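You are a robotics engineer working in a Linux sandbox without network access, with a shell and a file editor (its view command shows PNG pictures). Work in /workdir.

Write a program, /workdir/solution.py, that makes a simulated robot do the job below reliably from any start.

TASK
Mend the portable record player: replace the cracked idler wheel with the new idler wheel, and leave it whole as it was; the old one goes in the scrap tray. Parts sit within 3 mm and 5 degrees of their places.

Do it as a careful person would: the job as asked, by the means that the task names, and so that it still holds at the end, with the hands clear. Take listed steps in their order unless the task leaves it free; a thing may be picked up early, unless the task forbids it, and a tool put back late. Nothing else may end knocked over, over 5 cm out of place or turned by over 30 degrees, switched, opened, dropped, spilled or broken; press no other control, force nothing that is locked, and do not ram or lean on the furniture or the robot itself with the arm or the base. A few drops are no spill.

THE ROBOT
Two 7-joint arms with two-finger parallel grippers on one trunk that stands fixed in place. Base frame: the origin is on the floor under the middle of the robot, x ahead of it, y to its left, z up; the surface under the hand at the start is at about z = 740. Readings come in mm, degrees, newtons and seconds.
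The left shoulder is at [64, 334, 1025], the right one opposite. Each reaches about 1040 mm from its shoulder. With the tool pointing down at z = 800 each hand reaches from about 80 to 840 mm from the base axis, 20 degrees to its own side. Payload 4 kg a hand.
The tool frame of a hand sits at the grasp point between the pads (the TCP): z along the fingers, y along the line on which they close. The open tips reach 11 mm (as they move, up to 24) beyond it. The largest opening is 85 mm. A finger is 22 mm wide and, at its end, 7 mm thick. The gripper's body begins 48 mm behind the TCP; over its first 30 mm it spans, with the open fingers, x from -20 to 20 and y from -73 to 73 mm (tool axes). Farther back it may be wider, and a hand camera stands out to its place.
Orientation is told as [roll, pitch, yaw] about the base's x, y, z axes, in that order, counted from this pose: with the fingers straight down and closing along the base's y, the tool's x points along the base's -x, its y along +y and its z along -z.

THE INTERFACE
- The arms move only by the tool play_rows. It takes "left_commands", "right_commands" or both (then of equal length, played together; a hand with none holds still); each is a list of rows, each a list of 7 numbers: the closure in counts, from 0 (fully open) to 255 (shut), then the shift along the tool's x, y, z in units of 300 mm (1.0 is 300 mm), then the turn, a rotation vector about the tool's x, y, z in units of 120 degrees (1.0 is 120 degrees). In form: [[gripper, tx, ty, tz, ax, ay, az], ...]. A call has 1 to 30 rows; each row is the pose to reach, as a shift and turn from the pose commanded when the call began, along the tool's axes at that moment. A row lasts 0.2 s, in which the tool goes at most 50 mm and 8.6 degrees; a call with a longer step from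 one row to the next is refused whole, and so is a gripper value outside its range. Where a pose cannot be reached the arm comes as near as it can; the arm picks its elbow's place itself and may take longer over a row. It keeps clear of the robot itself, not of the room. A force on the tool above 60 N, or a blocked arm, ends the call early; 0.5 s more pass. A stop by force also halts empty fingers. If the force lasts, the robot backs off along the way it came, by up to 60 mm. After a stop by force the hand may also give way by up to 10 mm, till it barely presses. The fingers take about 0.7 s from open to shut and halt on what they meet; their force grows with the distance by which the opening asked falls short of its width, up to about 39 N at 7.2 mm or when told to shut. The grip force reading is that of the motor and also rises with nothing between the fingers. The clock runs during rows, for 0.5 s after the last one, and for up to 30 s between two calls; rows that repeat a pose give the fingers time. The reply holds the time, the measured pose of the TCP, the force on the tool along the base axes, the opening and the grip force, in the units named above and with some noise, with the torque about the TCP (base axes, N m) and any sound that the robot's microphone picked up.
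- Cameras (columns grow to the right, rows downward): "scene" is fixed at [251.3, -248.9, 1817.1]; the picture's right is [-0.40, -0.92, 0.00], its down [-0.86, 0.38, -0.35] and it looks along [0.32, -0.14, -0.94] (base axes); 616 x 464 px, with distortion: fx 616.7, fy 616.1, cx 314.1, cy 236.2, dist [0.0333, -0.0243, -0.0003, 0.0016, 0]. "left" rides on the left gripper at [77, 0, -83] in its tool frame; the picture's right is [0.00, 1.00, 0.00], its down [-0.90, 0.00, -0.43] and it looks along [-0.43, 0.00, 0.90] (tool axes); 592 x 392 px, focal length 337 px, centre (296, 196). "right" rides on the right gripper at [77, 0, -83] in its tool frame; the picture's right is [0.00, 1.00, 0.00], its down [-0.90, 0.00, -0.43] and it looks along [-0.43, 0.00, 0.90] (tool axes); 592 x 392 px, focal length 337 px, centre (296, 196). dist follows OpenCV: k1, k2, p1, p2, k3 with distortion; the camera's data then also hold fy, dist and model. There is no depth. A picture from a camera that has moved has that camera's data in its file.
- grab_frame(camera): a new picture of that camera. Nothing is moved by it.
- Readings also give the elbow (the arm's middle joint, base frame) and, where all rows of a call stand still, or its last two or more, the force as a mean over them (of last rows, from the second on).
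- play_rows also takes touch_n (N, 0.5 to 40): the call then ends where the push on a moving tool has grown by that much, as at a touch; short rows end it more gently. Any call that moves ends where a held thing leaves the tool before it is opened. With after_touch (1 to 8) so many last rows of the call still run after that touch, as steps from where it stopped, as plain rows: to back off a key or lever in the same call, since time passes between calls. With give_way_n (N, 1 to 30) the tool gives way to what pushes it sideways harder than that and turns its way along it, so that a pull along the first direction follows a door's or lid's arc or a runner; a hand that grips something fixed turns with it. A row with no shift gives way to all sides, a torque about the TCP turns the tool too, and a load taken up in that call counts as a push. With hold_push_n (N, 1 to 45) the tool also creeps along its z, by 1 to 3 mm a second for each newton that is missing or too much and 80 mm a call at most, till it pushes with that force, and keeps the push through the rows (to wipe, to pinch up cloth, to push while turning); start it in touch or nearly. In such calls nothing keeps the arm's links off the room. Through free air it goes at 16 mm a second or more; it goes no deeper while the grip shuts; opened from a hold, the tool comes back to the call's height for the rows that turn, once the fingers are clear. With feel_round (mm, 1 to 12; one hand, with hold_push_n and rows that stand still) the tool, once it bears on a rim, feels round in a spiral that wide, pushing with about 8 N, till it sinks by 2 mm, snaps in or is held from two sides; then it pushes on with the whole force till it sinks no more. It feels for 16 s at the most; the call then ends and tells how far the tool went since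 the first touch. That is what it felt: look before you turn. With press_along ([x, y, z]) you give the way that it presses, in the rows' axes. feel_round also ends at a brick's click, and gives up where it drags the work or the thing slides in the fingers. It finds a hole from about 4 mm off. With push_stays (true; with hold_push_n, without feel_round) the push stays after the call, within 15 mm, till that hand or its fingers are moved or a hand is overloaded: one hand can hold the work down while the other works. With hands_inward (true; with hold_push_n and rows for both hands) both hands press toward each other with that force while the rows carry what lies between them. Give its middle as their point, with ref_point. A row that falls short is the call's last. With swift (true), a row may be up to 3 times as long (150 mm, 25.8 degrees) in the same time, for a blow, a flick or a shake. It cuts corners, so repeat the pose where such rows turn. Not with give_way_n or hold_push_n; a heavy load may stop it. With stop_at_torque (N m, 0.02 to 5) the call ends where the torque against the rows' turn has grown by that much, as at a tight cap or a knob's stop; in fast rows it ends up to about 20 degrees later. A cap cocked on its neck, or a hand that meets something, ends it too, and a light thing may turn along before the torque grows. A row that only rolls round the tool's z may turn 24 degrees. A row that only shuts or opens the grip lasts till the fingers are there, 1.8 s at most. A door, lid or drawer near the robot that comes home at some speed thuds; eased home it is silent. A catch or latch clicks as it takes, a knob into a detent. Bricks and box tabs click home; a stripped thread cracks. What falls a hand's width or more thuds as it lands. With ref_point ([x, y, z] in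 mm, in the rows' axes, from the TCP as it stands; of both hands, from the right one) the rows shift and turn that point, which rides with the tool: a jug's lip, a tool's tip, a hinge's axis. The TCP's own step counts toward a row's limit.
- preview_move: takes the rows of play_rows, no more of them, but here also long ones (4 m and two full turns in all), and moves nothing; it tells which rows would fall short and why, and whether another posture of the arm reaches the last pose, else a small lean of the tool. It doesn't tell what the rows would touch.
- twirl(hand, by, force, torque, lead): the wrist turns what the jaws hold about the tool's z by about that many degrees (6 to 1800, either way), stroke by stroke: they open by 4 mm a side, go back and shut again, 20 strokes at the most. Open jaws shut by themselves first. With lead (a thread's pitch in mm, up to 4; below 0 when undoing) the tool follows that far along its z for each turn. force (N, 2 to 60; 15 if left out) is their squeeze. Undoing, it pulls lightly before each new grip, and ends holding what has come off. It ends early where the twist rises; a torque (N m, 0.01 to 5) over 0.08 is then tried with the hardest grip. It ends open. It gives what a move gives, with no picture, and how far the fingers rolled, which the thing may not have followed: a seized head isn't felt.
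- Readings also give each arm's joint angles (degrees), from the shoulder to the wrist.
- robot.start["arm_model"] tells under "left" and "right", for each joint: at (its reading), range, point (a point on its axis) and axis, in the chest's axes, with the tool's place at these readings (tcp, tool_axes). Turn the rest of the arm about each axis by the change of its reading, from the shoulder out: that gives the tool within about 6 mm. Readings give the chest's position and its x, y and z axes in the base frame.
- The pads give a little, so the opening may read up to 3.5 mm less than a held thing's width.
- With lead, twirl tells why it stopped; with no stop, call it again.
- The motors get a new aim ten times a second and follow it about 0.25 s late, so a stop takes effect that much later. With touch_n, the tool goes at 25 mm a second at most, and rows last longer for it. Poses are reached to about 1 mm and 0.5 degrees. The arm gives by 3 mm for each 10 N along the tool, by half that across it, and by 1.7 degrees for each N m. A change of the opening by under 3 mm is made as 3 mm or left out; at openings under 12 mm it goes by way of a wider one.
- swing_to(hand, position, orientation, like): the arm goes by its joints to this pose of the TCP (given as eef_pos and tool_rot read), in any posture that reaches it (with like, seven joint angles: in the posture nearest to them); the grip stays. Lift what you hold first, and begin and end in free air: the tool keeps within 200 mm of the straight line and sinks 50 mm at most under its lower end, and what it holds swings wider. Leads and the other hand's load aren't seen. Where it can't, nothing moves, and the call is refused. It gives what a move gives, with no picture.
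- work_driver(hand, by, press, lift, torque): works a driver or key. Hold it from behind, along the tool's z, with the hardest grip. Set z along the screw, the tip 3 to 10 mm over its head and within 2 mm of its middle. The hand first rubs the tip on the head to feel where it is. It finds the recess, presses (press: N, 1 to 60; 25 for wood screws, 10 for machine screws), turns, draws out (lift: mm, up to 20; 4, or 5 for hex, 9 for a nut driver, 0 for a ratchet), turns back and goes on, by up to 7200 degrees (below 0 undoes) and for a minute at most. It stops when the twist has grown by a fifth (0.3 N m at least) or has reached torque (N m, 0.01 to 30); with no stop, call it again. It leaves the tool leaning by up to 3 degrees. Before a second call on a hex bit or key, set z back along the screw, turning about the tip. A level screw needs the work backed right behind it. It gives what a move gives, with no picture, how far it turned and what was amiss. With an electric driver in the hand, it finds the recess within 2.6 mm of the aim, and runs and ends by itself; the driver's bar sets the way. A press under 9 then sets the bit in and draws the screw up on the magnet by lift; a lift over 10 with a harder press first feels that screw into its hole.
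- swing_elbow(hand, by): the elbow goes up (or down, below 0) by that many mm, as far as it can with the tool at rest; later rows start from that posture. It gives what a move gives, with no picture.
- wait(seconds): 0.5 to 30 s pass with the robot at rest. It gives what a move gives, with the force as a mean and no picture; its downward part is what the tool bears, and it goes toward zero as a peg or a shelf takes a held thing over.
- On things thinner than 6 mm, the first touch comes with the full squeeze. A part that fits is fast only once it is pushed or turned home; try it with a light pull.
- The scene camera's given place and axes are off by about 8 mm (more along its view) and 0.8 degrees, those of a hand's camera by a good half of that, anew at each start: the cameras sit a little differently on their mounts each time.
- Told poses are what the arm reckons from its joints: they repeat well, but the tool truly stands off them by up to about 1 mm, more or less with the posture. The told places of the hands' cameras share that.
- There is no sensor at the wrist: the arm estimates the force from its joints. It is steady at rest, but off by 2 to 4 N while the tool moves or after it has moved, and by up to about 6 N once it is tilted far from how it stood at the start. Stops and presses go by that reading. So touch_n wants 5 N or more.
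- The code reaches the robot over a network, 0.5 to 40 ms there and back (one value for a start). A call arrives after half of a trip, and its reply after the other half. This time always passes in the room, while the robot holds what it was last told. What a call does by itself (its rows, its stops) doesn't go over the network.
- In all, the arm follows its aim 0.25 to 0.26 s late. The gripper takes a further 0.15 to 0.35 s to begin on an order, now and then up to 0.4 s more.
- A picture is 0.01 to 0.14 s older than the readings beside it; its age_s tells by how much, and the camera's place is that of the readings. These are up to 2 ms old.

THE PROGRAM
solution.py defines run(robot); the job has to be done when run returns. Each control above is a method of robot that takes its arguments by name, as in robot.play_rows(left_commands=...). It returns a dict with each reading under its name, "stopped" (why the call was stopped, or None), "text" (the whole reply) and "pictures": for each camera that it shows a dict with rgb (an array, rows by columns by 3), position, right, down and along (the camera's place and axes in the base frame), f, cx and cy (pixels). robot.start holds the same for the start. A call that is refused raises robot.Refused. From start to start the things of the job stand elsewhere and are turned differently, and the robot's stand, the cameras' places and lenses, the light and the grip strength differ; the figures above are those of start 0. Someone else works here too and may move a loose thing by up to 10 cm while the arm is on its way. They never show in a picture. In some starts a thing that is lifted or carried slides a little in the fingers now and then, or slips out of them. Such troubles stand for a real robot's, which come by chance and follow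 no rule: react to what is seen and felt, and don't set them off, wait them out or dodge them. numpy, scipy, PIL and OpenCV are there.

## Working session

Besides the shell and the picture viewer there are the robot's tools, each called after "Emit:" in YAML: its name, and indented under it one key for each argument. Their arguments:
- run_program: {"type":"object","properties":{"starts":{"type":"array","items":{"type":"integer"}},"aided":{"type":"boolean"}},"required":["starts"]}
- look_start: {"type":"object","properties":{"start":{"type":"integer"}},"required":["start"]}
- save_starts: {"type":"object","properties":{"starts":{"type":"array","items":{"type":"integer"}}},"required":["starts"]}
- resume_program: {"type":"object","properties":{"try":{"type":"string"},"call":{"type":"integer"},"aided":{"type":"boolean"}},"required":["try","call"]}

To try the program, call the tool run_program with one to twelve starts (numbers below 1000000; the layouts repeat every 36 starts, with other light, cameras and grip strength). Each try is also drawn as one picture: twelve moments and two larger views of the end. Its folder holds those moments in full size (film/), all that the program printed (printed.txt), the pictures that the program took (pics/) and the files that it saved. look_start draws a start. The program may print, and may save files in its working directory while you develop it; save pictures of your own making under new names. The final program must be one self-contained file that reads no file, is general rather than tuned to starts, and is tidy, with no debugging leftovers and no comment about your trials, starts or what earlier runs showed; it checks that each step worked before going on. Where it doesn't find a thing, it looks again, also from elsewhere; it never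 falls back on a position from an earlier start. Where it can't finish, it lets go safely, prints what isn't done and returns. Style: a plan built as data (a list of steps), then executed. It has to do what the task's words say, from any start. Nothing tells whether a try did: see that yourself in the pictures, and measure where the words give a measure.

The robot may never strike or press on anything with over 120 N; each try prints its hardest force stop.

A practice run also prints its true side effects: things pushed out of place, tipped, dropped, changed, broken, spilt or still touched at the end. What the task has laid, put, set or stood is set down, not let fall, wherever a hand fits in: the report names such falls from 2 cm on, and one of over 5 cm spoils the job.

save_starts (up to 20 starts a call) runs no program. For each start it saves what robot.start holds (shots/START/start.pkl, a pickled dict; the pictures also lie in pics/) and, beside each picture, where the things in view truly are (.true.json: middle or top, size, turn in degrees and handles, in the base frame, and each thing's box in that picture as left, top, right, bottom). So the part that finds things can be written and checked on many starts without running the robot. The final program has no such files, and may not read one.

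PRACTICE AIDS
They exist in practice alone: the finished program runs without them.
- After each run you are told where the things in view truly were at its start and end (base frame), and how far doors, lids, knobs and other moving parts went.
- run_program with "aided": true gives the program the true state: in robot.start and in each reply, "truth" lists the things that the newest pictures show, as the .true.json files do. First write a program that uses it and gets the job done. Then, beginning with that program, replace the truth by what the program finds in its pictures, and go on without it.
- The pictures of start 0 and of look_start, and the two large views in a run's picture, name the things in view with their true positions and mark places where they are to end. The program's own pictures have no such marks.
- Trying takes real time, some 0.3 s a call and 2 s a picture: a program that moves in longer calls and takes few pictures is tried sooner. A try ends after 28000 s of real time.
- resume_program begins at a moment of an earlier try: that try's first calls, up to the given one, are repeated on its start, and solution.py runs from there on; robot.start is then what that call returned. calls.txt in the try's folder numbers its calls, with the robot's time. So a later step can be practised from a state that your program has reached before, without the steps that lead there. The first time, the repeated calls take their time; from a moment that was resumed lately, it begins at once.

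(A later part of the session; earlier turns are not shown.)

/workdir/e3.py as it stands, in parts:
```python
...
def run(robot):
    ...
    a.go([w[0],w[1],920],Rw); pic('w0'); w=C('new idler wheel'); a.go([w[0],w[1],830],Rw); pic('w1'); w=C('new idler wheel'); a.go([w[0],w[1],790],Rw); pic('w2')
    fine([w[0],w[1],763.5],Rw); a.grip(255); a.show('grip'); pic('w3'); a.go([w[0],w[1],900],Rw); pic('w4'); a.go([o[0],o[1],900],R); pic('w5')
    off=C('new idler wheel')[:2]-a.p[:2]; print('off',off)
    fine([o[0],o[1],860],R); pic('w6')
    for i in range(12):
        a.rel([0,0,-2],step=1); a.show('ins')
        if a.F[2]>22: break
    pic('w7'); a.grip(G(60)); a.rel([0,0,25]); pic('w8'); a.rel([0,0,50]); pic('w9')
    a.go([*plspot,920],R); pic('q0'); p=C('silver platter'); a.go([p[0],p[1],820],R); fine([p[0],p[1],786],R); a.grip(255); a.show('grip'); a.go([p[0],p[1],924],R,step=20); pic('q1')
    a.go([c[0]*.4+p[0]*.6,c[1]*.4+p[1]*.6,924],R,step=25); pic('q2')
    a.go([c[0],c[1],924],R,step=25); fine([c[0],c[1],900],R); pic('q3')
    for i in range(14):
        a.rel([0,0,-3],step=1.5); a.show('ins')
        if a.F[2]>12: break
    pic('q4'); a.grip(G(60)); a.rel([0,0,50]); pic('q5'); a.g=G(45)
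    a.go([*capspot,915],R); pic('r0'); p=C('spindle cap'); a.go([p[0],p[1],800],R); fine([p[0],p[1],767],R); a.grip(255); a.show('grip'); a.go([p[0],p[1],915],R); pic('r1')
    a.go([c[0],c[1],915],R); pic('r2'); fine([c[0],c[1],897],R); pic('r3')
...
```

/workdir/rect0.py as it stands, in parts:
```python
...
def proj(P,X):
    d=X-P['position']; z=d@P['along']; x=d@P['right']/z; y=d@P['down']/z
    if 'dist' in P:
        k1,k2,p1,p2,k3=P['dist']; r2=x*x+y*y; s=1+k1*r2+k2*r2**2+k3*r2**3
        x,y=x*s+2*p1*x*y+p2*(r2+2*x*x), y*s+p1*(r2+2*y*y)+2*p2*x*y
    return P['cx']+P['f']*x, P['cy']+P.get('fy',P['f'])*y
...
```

View /tmp/a.png

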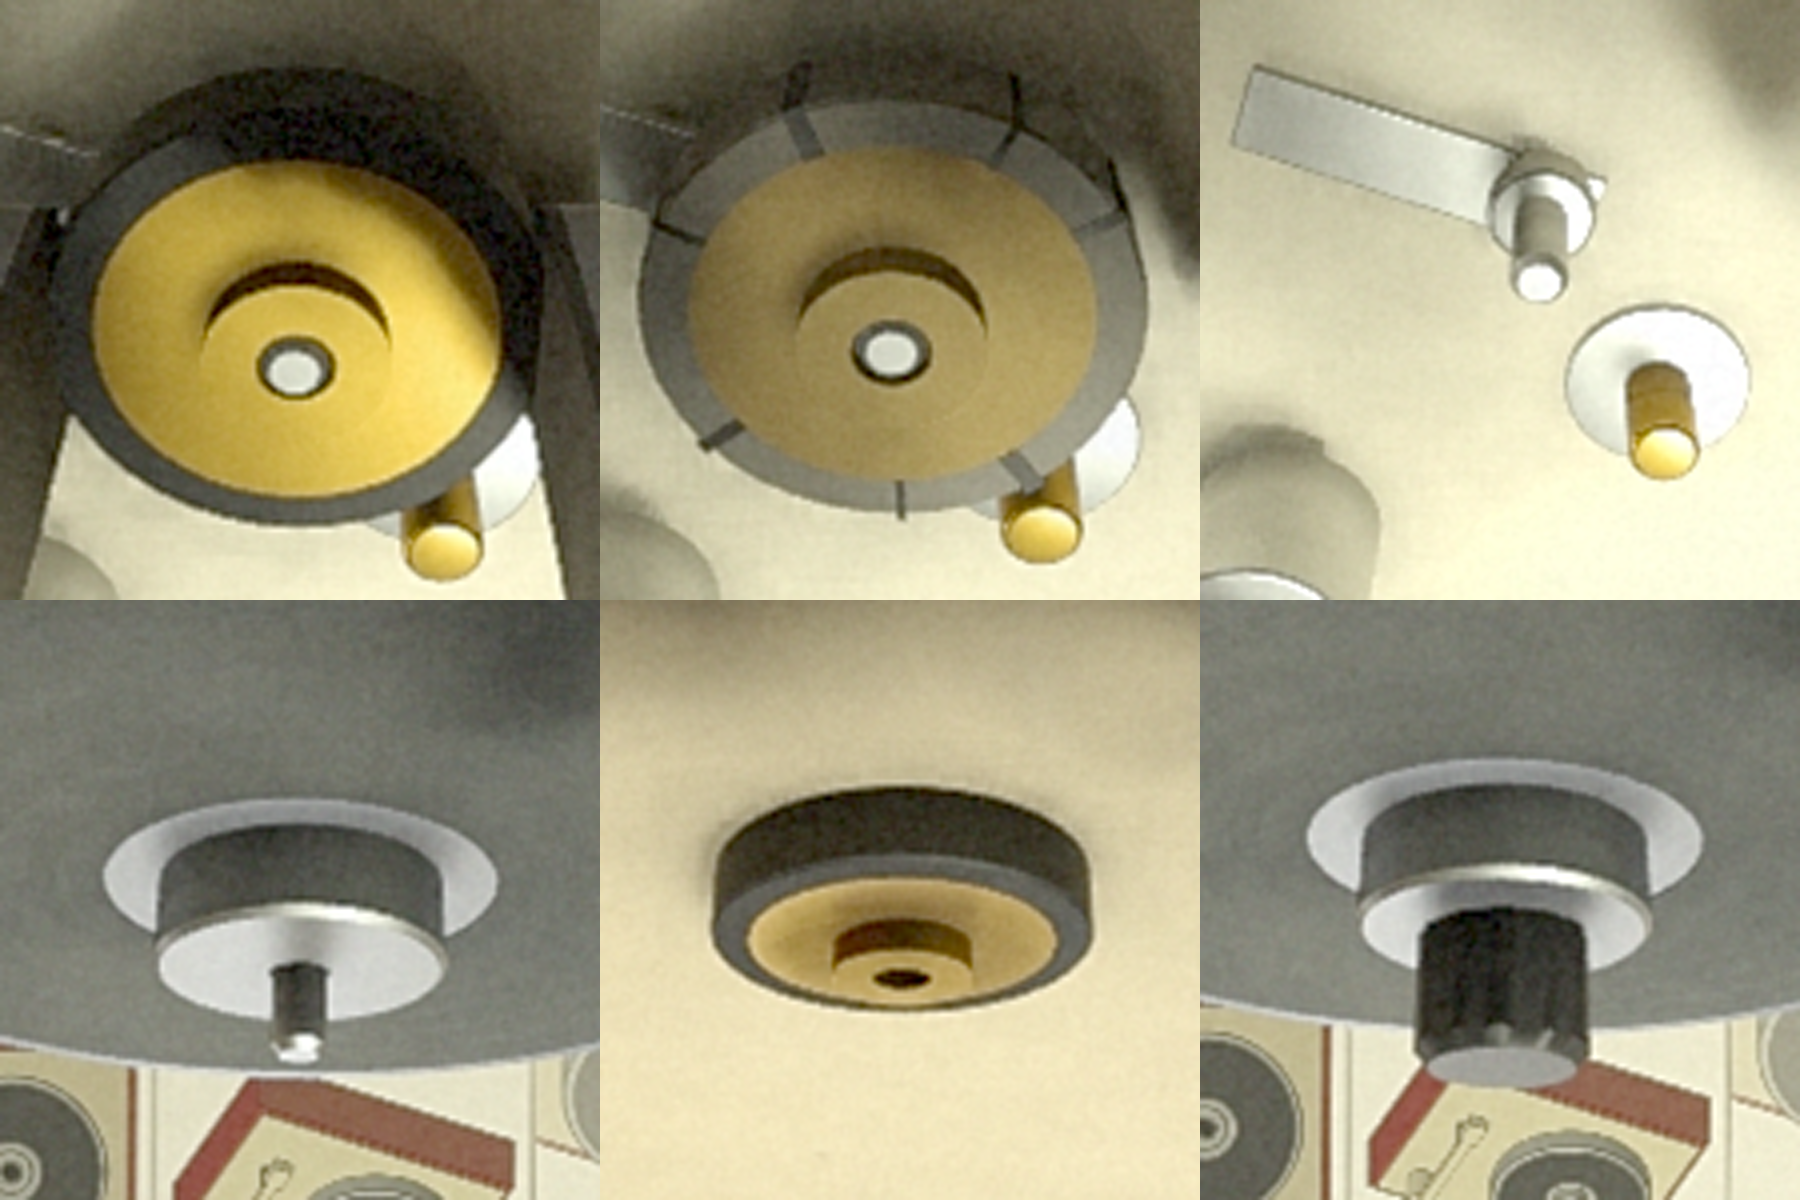

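```bash
cd /workdir; python3 - <<'E'
import pickle,glob,numpy as np
for d in sorted(glob.glob('runs/00[56]_*')):
    out=[]
    for n,ts in (('spindle cap','cap1 cap2 r1 r2 r3'),('silver platter','pl3 q1 q2 q3'),('cracked idler wheel','o5 o6 o7 t0'),('new idler wheel','w3 w4 w5 w6')):
        for t in ts.split():
            P=pickle.load(open(f'{d}/x_{t}.pkl','rb'))
            for x in P['truth']:
                if x['name']==n: out.append(t+str(np.round(P['R'].T@(np.array(x['centre'])-P['tcp'])).astype(int)).replace(' ',',').replace(',,',',').replace('[,','[')+(f"t{x['tilt']}" if x['tilt'] else ''))
    print(d[-7:],' '.join(out))
E
cat > cal0.py <<'E'
import pickle,numpy as np,cv2,sys,glob
from scipy.spatial.transform import Rotation as Rot
from scipy.optimize import least_squares
from scipy.ndimage import map_coordinates
def load(d,t):
    P=pickle.load(open(f'{d}/x_{t}.pkl','rb')); P['A']=np.stack([P['right'],P['down'],P['along']],1)
    P['lin']=P['rgb'].astype('f4'); P['g']=cv2.GaussianBlur(P['lin'].mean(2),(0,0),.7); return P
def proj(P,X,c):
    A=P['A']@Rot.from_rotvec(c[3:6],degrees=True).as_matrix(); o=P['position']+P['A']@c[:3]
    q=(X-o)@A; f=P['f']*(1+(c[6] if len(c)>6 else 0)); return np.stack([P['cx']-.5+f*q[...,0]/q[...,2],P['cy']-.5+f*q[...,1]/q[...,2]],-1)
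def circ(c,r,a): return np.stack([c[0]+r*np.cos(a),c[1]+r*np.sin(a),c[2]+0*a],-1)
def edges(P,c,ctr,r,pol,rng,n=180,ch='g'):
    a=np.linspace(0,2*np.pi,n,endpoint=False); u=proj(P,circ(ctr,r,a),c); t=proj(P,circ(ctr,r,a+.01),c)-u
    N=np.stack([t[:,1],-t[:,0]],1); N/=np.linalg.norm(N,axis=1)[:,None]; N*=np.sign(((proj(P,circ(ctr,r+.1,a),c)-u)*N).sum(1))[:,None]
    s=np.arange(-rng-1,rng+1.01,.25); Q=u[:,None]+s[None,:,None]*N[:,None]
    v=map_coordinates(P[ch],[Q[...,1],Q[...,0]],order=3,cval=np.nan,prefilter=True,mode='nearest'); g=pol*(v[:,4:]-v[:,:-4]); k=g.argmax(1); i=np.arange(n)
    ok=(k>0)&(k<g.shape[1]-1)&(g[i,k]>6)&(u[:,0]>5)&(u[:,0]<586)&(u[:,1]>5)&(u[:,1]<386); k=np.clip(k,1,g.shape[1]-2)
    d=s[k+2]+.25*.5*(g[i,k-1]-g[i,k+1])/(g[i,k-1]-2*g[i,k]+g[i,k+1]-1e-9)
    return a[ok],(u+d[:,None]*N)[ok],N[ok]
def calib(d,tags,free_r=True,verbose=True):
    Ps=[load(d,t) for t in tags]; tr=[x for x in Ps[0]['truth'] if x['name']=='silver platter'][0]['centre']
    x=np.array([0,0,0,0,0,0,tr[0],tr[1],838.5,79.,26.])
    for rng in (14,8,4,2,2):
        E=[[edges(P,x[:6],x[6:9],x[9+j],(1,-1)[j],rng) for j in (0,1)] for P in Ps]
        def res(x,split=False):
            o=[np.concatenate([((proj(P,circ(x[6:9],x[9+j],e[j][0]),x[:6])-e[j][1])*e[j][2]).sum(1) for j in (0,1)]) for P,e in zip(Ps,E)]
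            return o if split else np.concatenate(o+[x[:3]/4,x[3:6]/.5])
        x=least_squares(res,x,loss='cauchy',f_scale=max(.3,rng/8),x_scale='jac').x
    if verbose: print(d[-7:],np.round(x,2),'true',tr,'med',np.round([np.median(abs(r)) for r in res(x,True)],2))
    return x
if __name__=='__main__':
    np.set_printoptions(suppress=True,linewidth=200); out={}
    for d in sorted(glob.glob('runs/00[56]_*')):
        out[d]=calib(d,[f'c{k}' for k in range(8)]); calib(d,[f'c{k}' for k in range(5)])
    pickle.dump(out,open('cal.pkl','wb'))
E
time python3 cal0.py
```

```text
_start0 cap1[0,0,20] cap2[-1,0,20] r1[1,0,15] r2[1,0,16] r3[0,0,16] pl3[1,0,29] q1[0,0,29]t1 q2[1,0,29]t1 q3[0,0,29] o5[0,0,16] o6[0,0,16] o7[0,0,16] t0[-1,0,16]t18 w3[0,0,17] w4[0,0,17] w5[0,1,18] w6[0,1,17]
_start1 cap1[0,0,18] cap2[0,0,18] r1[48,-19,168] r2[-240,201,166] r3[-240,203,151] pl3[0,0,31] q1[0,0,31] q2[0,-1,30] q3[0,0,30]t1 o5[1,1,16] o6[1,0,16]t1 o7[1,0,17]t1 t0[-3,2,18]t18 w3[-1,0,18]t1 w4[0,-1,18]t1 w5[-2,1,18]t1 w6[-1,0,17]t1
start16 cap1[0,-1,20] cap2[0,0,19] r1[-1,0,19] r2[-1,0,18] r3[-1,0,18] pl3[0,-1,29] q1[0,0,29] q2[0,0,30] q3[1,-1,30] o5[0,-1,15] o6[-1,-1,16] o7[-1,-1,16] t0[1,-1,16]t18 w3[0,0,17] w4[-1,0,17] w5[0,-1,17] w6[0,-1,18]
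_start2 cap1[-1,0,19] cap2[0,0,19] r1[0,0,18] r2[1,0,19] r3[0,1,18] pl3[-1,1,29] q1[-1,0,28] q2[0,0,28]t1 q3[-1,0,29] o5[0,0,16] o6[-1,0,16] o7[0,0,16] t0[-1,0,17]t18 w3[-1,0,17]t1 w4[0,0,17]t1 w5[-1,0,17]t1 w6[-1,0,17]t1
_start3 cap1[0,0,19] cap2[0,0,19] r1[1,0,19] r2[0,0,19] r3[0,0,19]t1 pl3[0,-1,28] q1[0,0,29] q2[0,0,29]t1 q3[-1,0,29] o5[0,0,16] o6[-1,0,17] o7[-1,0,16] t0[2,-1,16]t18 w3[0,0,17] w4[0,0,17] w5[1,-1,17] w6[-1,0,18]
_start5 cap1[0,0,19] cap2[0,-1,19] r1[-1,0,18] r2[-1,0,18] r3[-1,0,18] pl3[-1,0,29] q1[-1,0,29] q2[-1,0,29] q3[-1,0,29] o5[0,0,16] o6[1,0,16] o7[1,0,16] t0[1,0,17]t18 w3[1,0,17] w4[1,0,18] w5[1,0,18] w6[1,1,17]
_start9 cap1[0,-1,19] cap2[-1,0,18] r1[0,0,18] r2[0,-1,19]t1 r3[1,0,18]t1 pl3[0,-1,29] q1[-1,0,29] q2[0,-1,28] q3[1,-1,29] o5[0,0,16]t2 o6[0,0,16]t2 o7[0,-1,16]t2 t0[1,-1,15]t18 w3[0,-1,16] w4[0,-1,17] w5[0,-1,16]t1 w6[1,-1,17]t1
_start0 [   3.44    4.46    6.98   -0.13   -0.12    0.06  516.21 -459.08  839.11   78.79   25.98] true [517.0, -459.0, 835.0] med [0.22 0.15 0.16 0.19 0.22 0.15 0.17 0.37]
_start0 [   6.31    8.05   -0.17   -0.16   -1.15    2.2   516.23 -459.09  847.28   78.72   25.97] true [517.0, -459.0, 835.0] med [0.13 0.18 0.12 0.17 0.22]
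_start1 [  -1.3     2.09    7.61   -0.11   -0.23   -0.43  582.96 -448.89  842.48   78.9    26.15] true [582.0, -451.0, 835.0] med [0.3  0.23 0.21 0.26 0.21 0.12 0.1  0.24]
_start1 [  -4.67   14.13  -16.67   -0.11    0.94   -2.82  582.89 -448.8   869.94   78.66   26.11] true [582.0, -451.0, 835.0] med [0.14 0.21 0.25 0.16 0.2 ]
start16 [   2.31    4.74   -2.89   -0.1    -0.03    0.8   619.64 -406.86  840.02   78.72   26.03] true [621.0, -405.0, 835.0] med [0.33 0.15 0.66 0.23 0.19 0.17 0.07 0.44]
start16 [  -6.26  -23.26   56.93   -0.07    2.93   -6.66  619.91 -407.18  774.26   78.51   26.  ] true [621.0, -405.0, 835.0] med [0.14 0.23 0.19 0.17 0.14]
_start2 [  -0.83    3.11   -9.05    0.22   -0.22    0.05  585.42 -415.91  841.49   78.79   25.99] true [586.0, -416.0, 835.0] med [0.18 0.3  0.15 0.16 0.21 0.22 0.19 0.22]
_start2 [  -9.41   23.34  -49.48    0.33    2.5    -5.91  585.47 -416.02  886.36   78.8    26.01] true [586.0, -416.0, 835.0] med [0.1  0.1  0.11 0.12 0.12]
_start3 [  -2.75    0.22   -4.89    0.33    0.2     0.79  650.09 -395.47  840.35   79.18   26.05] true [651.0, -394.0, 835.0] med [0.19 1.16 0.53 0.7  0.22 0.17 0.12 0.2 ]
_start3 [ -47.46   12.13    0.25    0.     14.89  -30.54  650.62 -395.99  838.93   85.92   26.42] true [651.0, -394.0, 835.0] med [0.15 0.27 0.23 0.23 0.29]
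_start5 [   1.44    1.24   -1.44   -0.06   -0.23    0.62  594.21 -491.    841.1    78.83   26.09] true [595.0, -491.0, 835.0] med [0.11 0.16 0.28 0.24 0.19 0.26 0.27 0.22]
_start5 [   0.58   21.88  -44.03    0.03    0.05   -0.12  594.17 -491.14  888.68   78.61   26.03] true [595.0, -491.0, 835.0] med [0.1  0.21 0.12 0.19 0.15]
_start9 [  -4.87   -6.01   -8.17   -0.15   -0.24   -0.03  546.67 -518.66  840.73   79.1    25.96] true [547.0, -519.0, 835.0] med [0.15 0.19 0.2  0.18 0.18 0.11 0.51 0.22]
_start9 [  -5.68   15.44  -52.44   -0.14    0.02   -0.57  546.61 -518.65  890.53   78.77   25.88] true [547.0, -519.0, 835.0] med [0.12 0.15 0.14 0.12 0.13]
real	0m9.572s
user	0m18.015s
sys	0m0.112s
```

```bash
cd /workdir; cat > cal1.py <<'E'
from cal0 import *
np.set_printoptions(suppress=True,linewidth=200)
def calib(d,tags):
    Ps=[load(d,t) for t in tags]; tr=[x for x in Ps[0]['truth'] if x['name']=='silver platter'][0]['centre']
    x=np.array([0,0,0,0,0,0,tr[0],tr[1],840.7,79.,26.])
    for rng in (14,8,4,2,2):
        E=[[edges(P,x[:6],x[6:9],x[9+j],(1,-1)[j],rng) for j in (0,1)] for P in Ps]
        def res(x):
            o=[np.concatenate([((proj(P,circ(x[6:9],x[9+j],e[j][0]),x[:6])-e[j][1])*e[j][2]).sum(1) for j in (0,1)]) for P,e in zip(Ps,E)]
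            return np.concatenate(o+[x[:3]/4,x[3:6]/.5]+[[(x[8]-840.7)]]*30)
        x=least_squares(res,x,loss='cauchy',f_scale=max(.3,rng/8),x_scale='jac').x
    print(d[-7:],np.round(x,2),tr); return x
out={d:calib(d,[f'c{k}' for k in range(7)]) for d in sorted(glob.glob('runs/00[56]_*'))}
pickle.dump(out,open('cal.pkl','wb'))
E
python3 cal1.py
cat > dim.py <<'E'
from cal0 import *
np.set_printoptions(suppress=True,linewidth=200)
cal=pickle.load(open('cal.pkl','rb'))
def ld(d,t):
    P=load(d,t); L=cv2.GaussianBlur(P['lin'],(0,0),.7); P['y']=(L[...,0]+L[...,1])/2-L[...,2]; return P
def fitrings(d,tags,c0,rings,r0=8):
    c=cal[d][:6]; Ps=[ld(d,t) for t in tags]
    x=np.array(list(c0)+[v for r in rings for v in r[:2]],float); x0=x.copy()
    for it,rng in enumerate((r0,4,2,2,1.5)):
        E=[]
        for P in Ps:
            for j,(r,z,pol,ch,arc) in enumerate(rings):
                a,u,N=edges(P,c,[x[0],x[1],x[3+2*j]],x[2+2*j],pol,rng,90,ch)
                v=(P['position'][0]-x[0])*np.cos(a)+(P['position'][1]-x[1])*np.sin(a)-r
                k=v>5 if arc=='n' else v<-5 if arc=='f' else v==v
                E.append((P,j,a[k],u[k],N[k]))
        def res(x): return np.concatenate([((proj(P,circ([x[0],x[1],x[3+2*j]],x[2+2*j],a),c)-u)*N).sum(1) for P,j,a,u,N in E]+[(x[2:]-x0[2:])*.3]*(50 if it<2 else 1))
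        x=least_squares(res,x,loss='cauchy',f_scale=.4).x
    return x
def tr(d,t,n): return [x for x in load(d,t)['truth'] if x['name']==n][0]['centre'][:2]
for name,tags,n,rings in [
 ('old','o0 o1 o1b o2 o3','cracked idler wheel',[(17.3,828,-1,'y','a'),(22,828,1,'g','f'),(3,832,1,'y','a')]),
 ('seated new','w8 w9 w7','new idler wheel',[(17.3,828,-1,'y','a'),(22,828,1,'g','f'),(22,819,1,'g','n'),(3,832,1,'y','a'),(8,832,-1,'g','n')]),
 ('hub','pl0 pl1 pl2','silver platter',[(78.8,840.7,1,'g','a'),(19,852,-1,'g','f'),(85.5,840,1,'g','f')]),
 ('hub parked','pl4 q0','silver platter',[(78.8,762.7,1,'g','a'),(4,774,1,'g','a')]),
 ('cap','c1 c2 c3 c4 c5 c6 c7','spindle cap',[(78.8,840.7,1,'g','a'),(11,869.5,1,'g','f'),(11,853,1,'g','n')]),
 ('cap parked','cap3 cap4 r0','spindle cap',[(11,756.5,1,'g','f'),(11,740,1,'g','n')]),
 ]:
    X=[]
    for d in cal:
        x=fitrings(d,tags.split(),tr(d,tags.split()[0],n),rings); X.append(x[2:])
        if name=='old': print(np.round(x[:2]-cal[d][6:8],2),np.linalg.norm(x[:2]-cal[d][6:8]).round(2))
    print(name,np.median(X,0).round(2),np.std(X,0).round(2))
E
python3 dim.py
```

```text
_start0 [   3.35    5.22    5.57   -0.12   -0.1     0.08  516.23 -459.06  840.7    78.78   25.98] [517.0, -459.0, 835.0]
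_start1 [  -1.29    1.28    9.11   -0.13   -0.24   -0.42  582.97 -448.88  840.71   78.9    26.17] [582.0, -451.0, 835.0]
start16 [   3.17    4.96   -3.59   -0.11   -0.21    0.47  619.68 -406.93  840.69   78.65   26.06] [621.0, -405.0, 835.0]
_start2 [  -0.98    2.73   -8.34    0.2    -0.19    0.09  585.44 -415.88  840.72   78.79   26.02] [586.0, -416.0, 835.0]
_start3 [  -2.2    -1.71   -4.99   -0.2     0.11    0.45  650.31 -395.54  840.7    78.89   25.97] [651.0, -394.0, 835.0]
_start5 [   1.4     1.02   -1.05   -0.07   -0.23    0.64  594.21 -491.    840.69   78.82   26.12] [595.0, -491.0, 835.0]
_start9 [  -4.85   -6.06   -8.25   -0.16   -0.24   -0.05  546.67 -518.66  840.7    79.12   25.99] [547.0, -519.0, 835.0]
[-50.79 -26.23] 57.17
[-54.19 -16.91] 56.77
[-40.6  -38.94] 56.25
[-48.99 -28.09] 56.47
[-54.95 -14.26] 56.77
[ -2.75 -56.21] 56.27
[-18.79 -53.36] 56.57
old [ 17.35 828.18  21.96 827.61   3.26 832.06] [0.06 0.32 0.1  0.34 0.08 0.38]
seated new [ 17.67 828.    21.72 827.52  21.74 819.1    3.22 831.87   7.83 831.15] [0.1  0.79 0.19 0.84 0.24 0.79 0.14 0.72 0.12 0.8 ]
hub [ 78.92 840.75  17.89 852.5   84.94 839.24] [0.19 0.15 0.16 0.48 0.15 0.27]
hub parked [ 78.74 763.03   3.81 774.18] [0.86 1.54 0.15 1.65]
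cap [ 78.79 840.76  10.62 867.85  10.68 852.98] [0.16 0.18 0.11 0.4  0.09 0.53]
cap parked [ 10.55 755.59  10.69 740.28] [0.13 1.78 0.09 2.27]
```

```bash
cd /workdir; cat > cal2.py <<'E'
from cal0 import *
import cal0
np.set_printoptions(suppress=True,linewidth=200)
def proj2(P,X,c):
    E=Rot.from_rotvec([c[6],c[7],0],degrees=True).as_matrix()
    A=E@P['A']@Rot.from_rotvec(c[3:6],degrees=True).as_matrix(); o=P['tcp']+E@(P['position']+P['A']@c[:3]-P['tcp'])
    q=(X-o)@A; f=P['f']*(1+c[8]/100); return np.stack([P['cx']-.5+f*q[...,0]/q[...,2],P['cy']-.5+f*q[...,1]/q[...,2]],-1)
cal0.proj=proj2
def calib(d,tags,wt,wf):
    Ps=[load(d,t) for t in tags]; tr=[x for x in Ps[0]['truth'] if x['name']=='silver platter'][0]['centre']
    x=np.array([0,0,0,0,0,0,0,0,0,tr[0],tr[1],840.7,79.,26.])
    for rng in (14,8,4,2,2):
        E=[[edges(P,x[:9],x[9:12],x[12+j],(1,-1)[j],rng) for j in (0,1)] for P in Ps]
        def res(x,sp=0):
            o=[np.concatenate([((proj2(P,circ(x[9:12],x[12+j],e[j][0]),x[:9])-e[j][1])*e[j][2]).sum(1) for j in (0,1)]) for P,e in zip(Ps,E)]
            if sp: return o
            return np.concatenate(o+[x[:3]/4,x[3:6]/.5]+[[(x[11]-840.7),x[6]*wt,x[7]*wt,x[8]*wf]]*30)
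        x=least_squares(res,x,loss='cauchy',f_scale=max(.3,rng/8),x_scale='jac').x
    print(d[-7:],np.round(x[:9],2),(x[9:11]-tr[:2]).round(1),x[12:].round(2),np.round([np.median(abs(r)) for r in res(x,True)],2)); return x
for wt,wf in ((.02,20),(.02,.02)):
    out={d:calib(d,[f'c{k}' for k in range(8)],wt,wf) for d in sorted(glob.glob('runs/00[56]_*'))}
E
python3 cal2.py
```

```text
_start0 [ 3.55  4.42  6.83 -0.17 -0.15  0.04 -0.02  0.08  0.  ] [-0.9 -0.1] [78.78 25.97] [0.18 0.2  0.14 0.19 0.24 0.14 0.15 0.36]
_start1 [-1.07  1.65  7.92 -0.2  -0.3  -0.47 -0.    0.24 -0.  ] [0.6 2.1] [78.85 26.14] [0.31 0.15 0.14 0.22 0.1  0.09 0.13 0.27]
start16 [ 3.    6.24 -3.44  0.24 -0.19  0.59  0.44 -0.25  0.  ] [-0.9 -1.1] [78.72 26.03] [0.2  0.16 0.21 0.22 0.12 0.12 0.09 0.48]
_start2 [-1.09  2.62 -8.6   0.15 -0.15  0.06 -0.11 -0.02  0.  ] [-0.5 -0.1] [78.77 25.99] [0.2  0.21 0.14 0.13 0.22 0.28 0.19 0.28]
_start3 [-2.61  0.23 -5.57  0.27  0.16  0.8   0.    0.22 -0.  ] [-1.3 -1.5] [79.29 26.1 ] [0.16 1.16 0.34 0.56 0.25 0.2  0.14 0.25]
_start5 [ 1.7   1.18 -1.05 -0.04 -0.29  0.53  0.1  -0.03 -0.  ] [-0.7  0.2] [78.76 26.07] [0.1  0.13 0.54 0.22 0.13 0.2  0.23 0.3 ]
_start9 [-4.91 -5.95 -8.17 -0.13 -0.23 -0.03  0.   -0.04 -0.  ] [-0.3  0.3] [79.11 25.96] [0.15 0.18 0.19 0.18 0.17 0.1  0.5  0.24]
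_start0 [ 3.54  4.42  6.82 -0.17 -0.15  0.04 -0.02  0.08  0.01] [-0.9 -0.1] [78.78 25.97] [0.18 0.2  0.13 0.19 0.24 0.14 0.15 0.37]
_start1 [-1.1   1.68  8.07 -0.19 -0.29 -0.47  0.01  0.24 -0.12] [0.6 2.1] [78.85 26.14] [0.36 0.14 0.13 0.2  0.1  0.09 0.12 0.26]
start16 [ 3.01  6.25 -3.51  0.24 -0.19  0.59  0.44 -0.25  0.04] [-0.9 -1.1] [78.72 26.03] [0.2  0.16 0.21 0.23 0.12 0.12 0.08 0.48]
_start2 [-1.1   2.63 -9.4   0.16 -0.15  0.06 -0.12 -0.02  0.52] [-0.5 -0.2] [78.74 25.97] [0.17 0.16 0.11 0.16 0.2  0.32 0.19 0.26]
_start3 [-2.62  0.2  -5.33  0.26  0.16  0.8   0.    0.21 -0.13] [-1.3 -1.5] [79.29 26.1 ] [0.16 1.17 0.36 0.56 0.25 0.2  0.13 0.23]
_start5 [ 1.64  1.18 -0.62 -0.05 -0.27  0.53  0.09 -0.05 -0.31] [-0.7  0.2] [78.79 26.09] [0.12 0.12 0.52 0.19 0.16 0.22 0.2  0.25]
_start9 [ -4.71  -5.36  14.69   0.11  -0.37   0.07   0.08  -0.15 -13.79] [-0.   0.4] [82.45 26.04] [0.39 0.15 0.2  0.33 0.84 0.27 0.37 0.35]
```

```bash
cd /workdir; cat > ov.py <<'E'
from cal0 import *
cal=pickle.load(open('cal.pkl','rb'))
T=[]
for d,t in (('runs/006_start3','c1'),('runs/006_start3','c3'),('runs/006_start9','c6'),('runs/006_start16','c2'),('runs/006_start1','c0'),('runs/006_start1','c2')):
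    P=load(d,t); x=cal[d]; im=cv2.resize(P['rgb'],None,fx=1.5,fy=1.5); print(P['age_s'],P['tcp'])
    for r,pol in ((x[9],1),(x[10],-1)):
        a,u,N=edges(P,x[:6],x[6:9],r,pol,3,90); m=proj(P,circ(x[6:9],r,a),x[:6])
        for p,q,n in zip(m,u,N):
            e=p+n*((q-p)@n)*20; cv2.line(im,tuple(np.int32(p*1.5+.25)),tuple(np.int32(e*1.5+.25)),(255,0,255),1)
    T.append(im)
cv2.imwrite('/tmp/a.png',np.vstack([np.hstack(T[i:i+2]) for i in (0,2,4)])[:,:,::-1])
E
python3 ov.py
```

```text
0.079 [ 650.9 -395.2  899.9]
0.095 [ 650.5 -394.5  979.9]
0.038 [ 587.4 -478.7  928.9]
0.04 [ 621.2 -405.   899.3]
0.04 [ 584.5 -448.8  979.8]
0.031 [ 582.6 -450.8  900.4]
```

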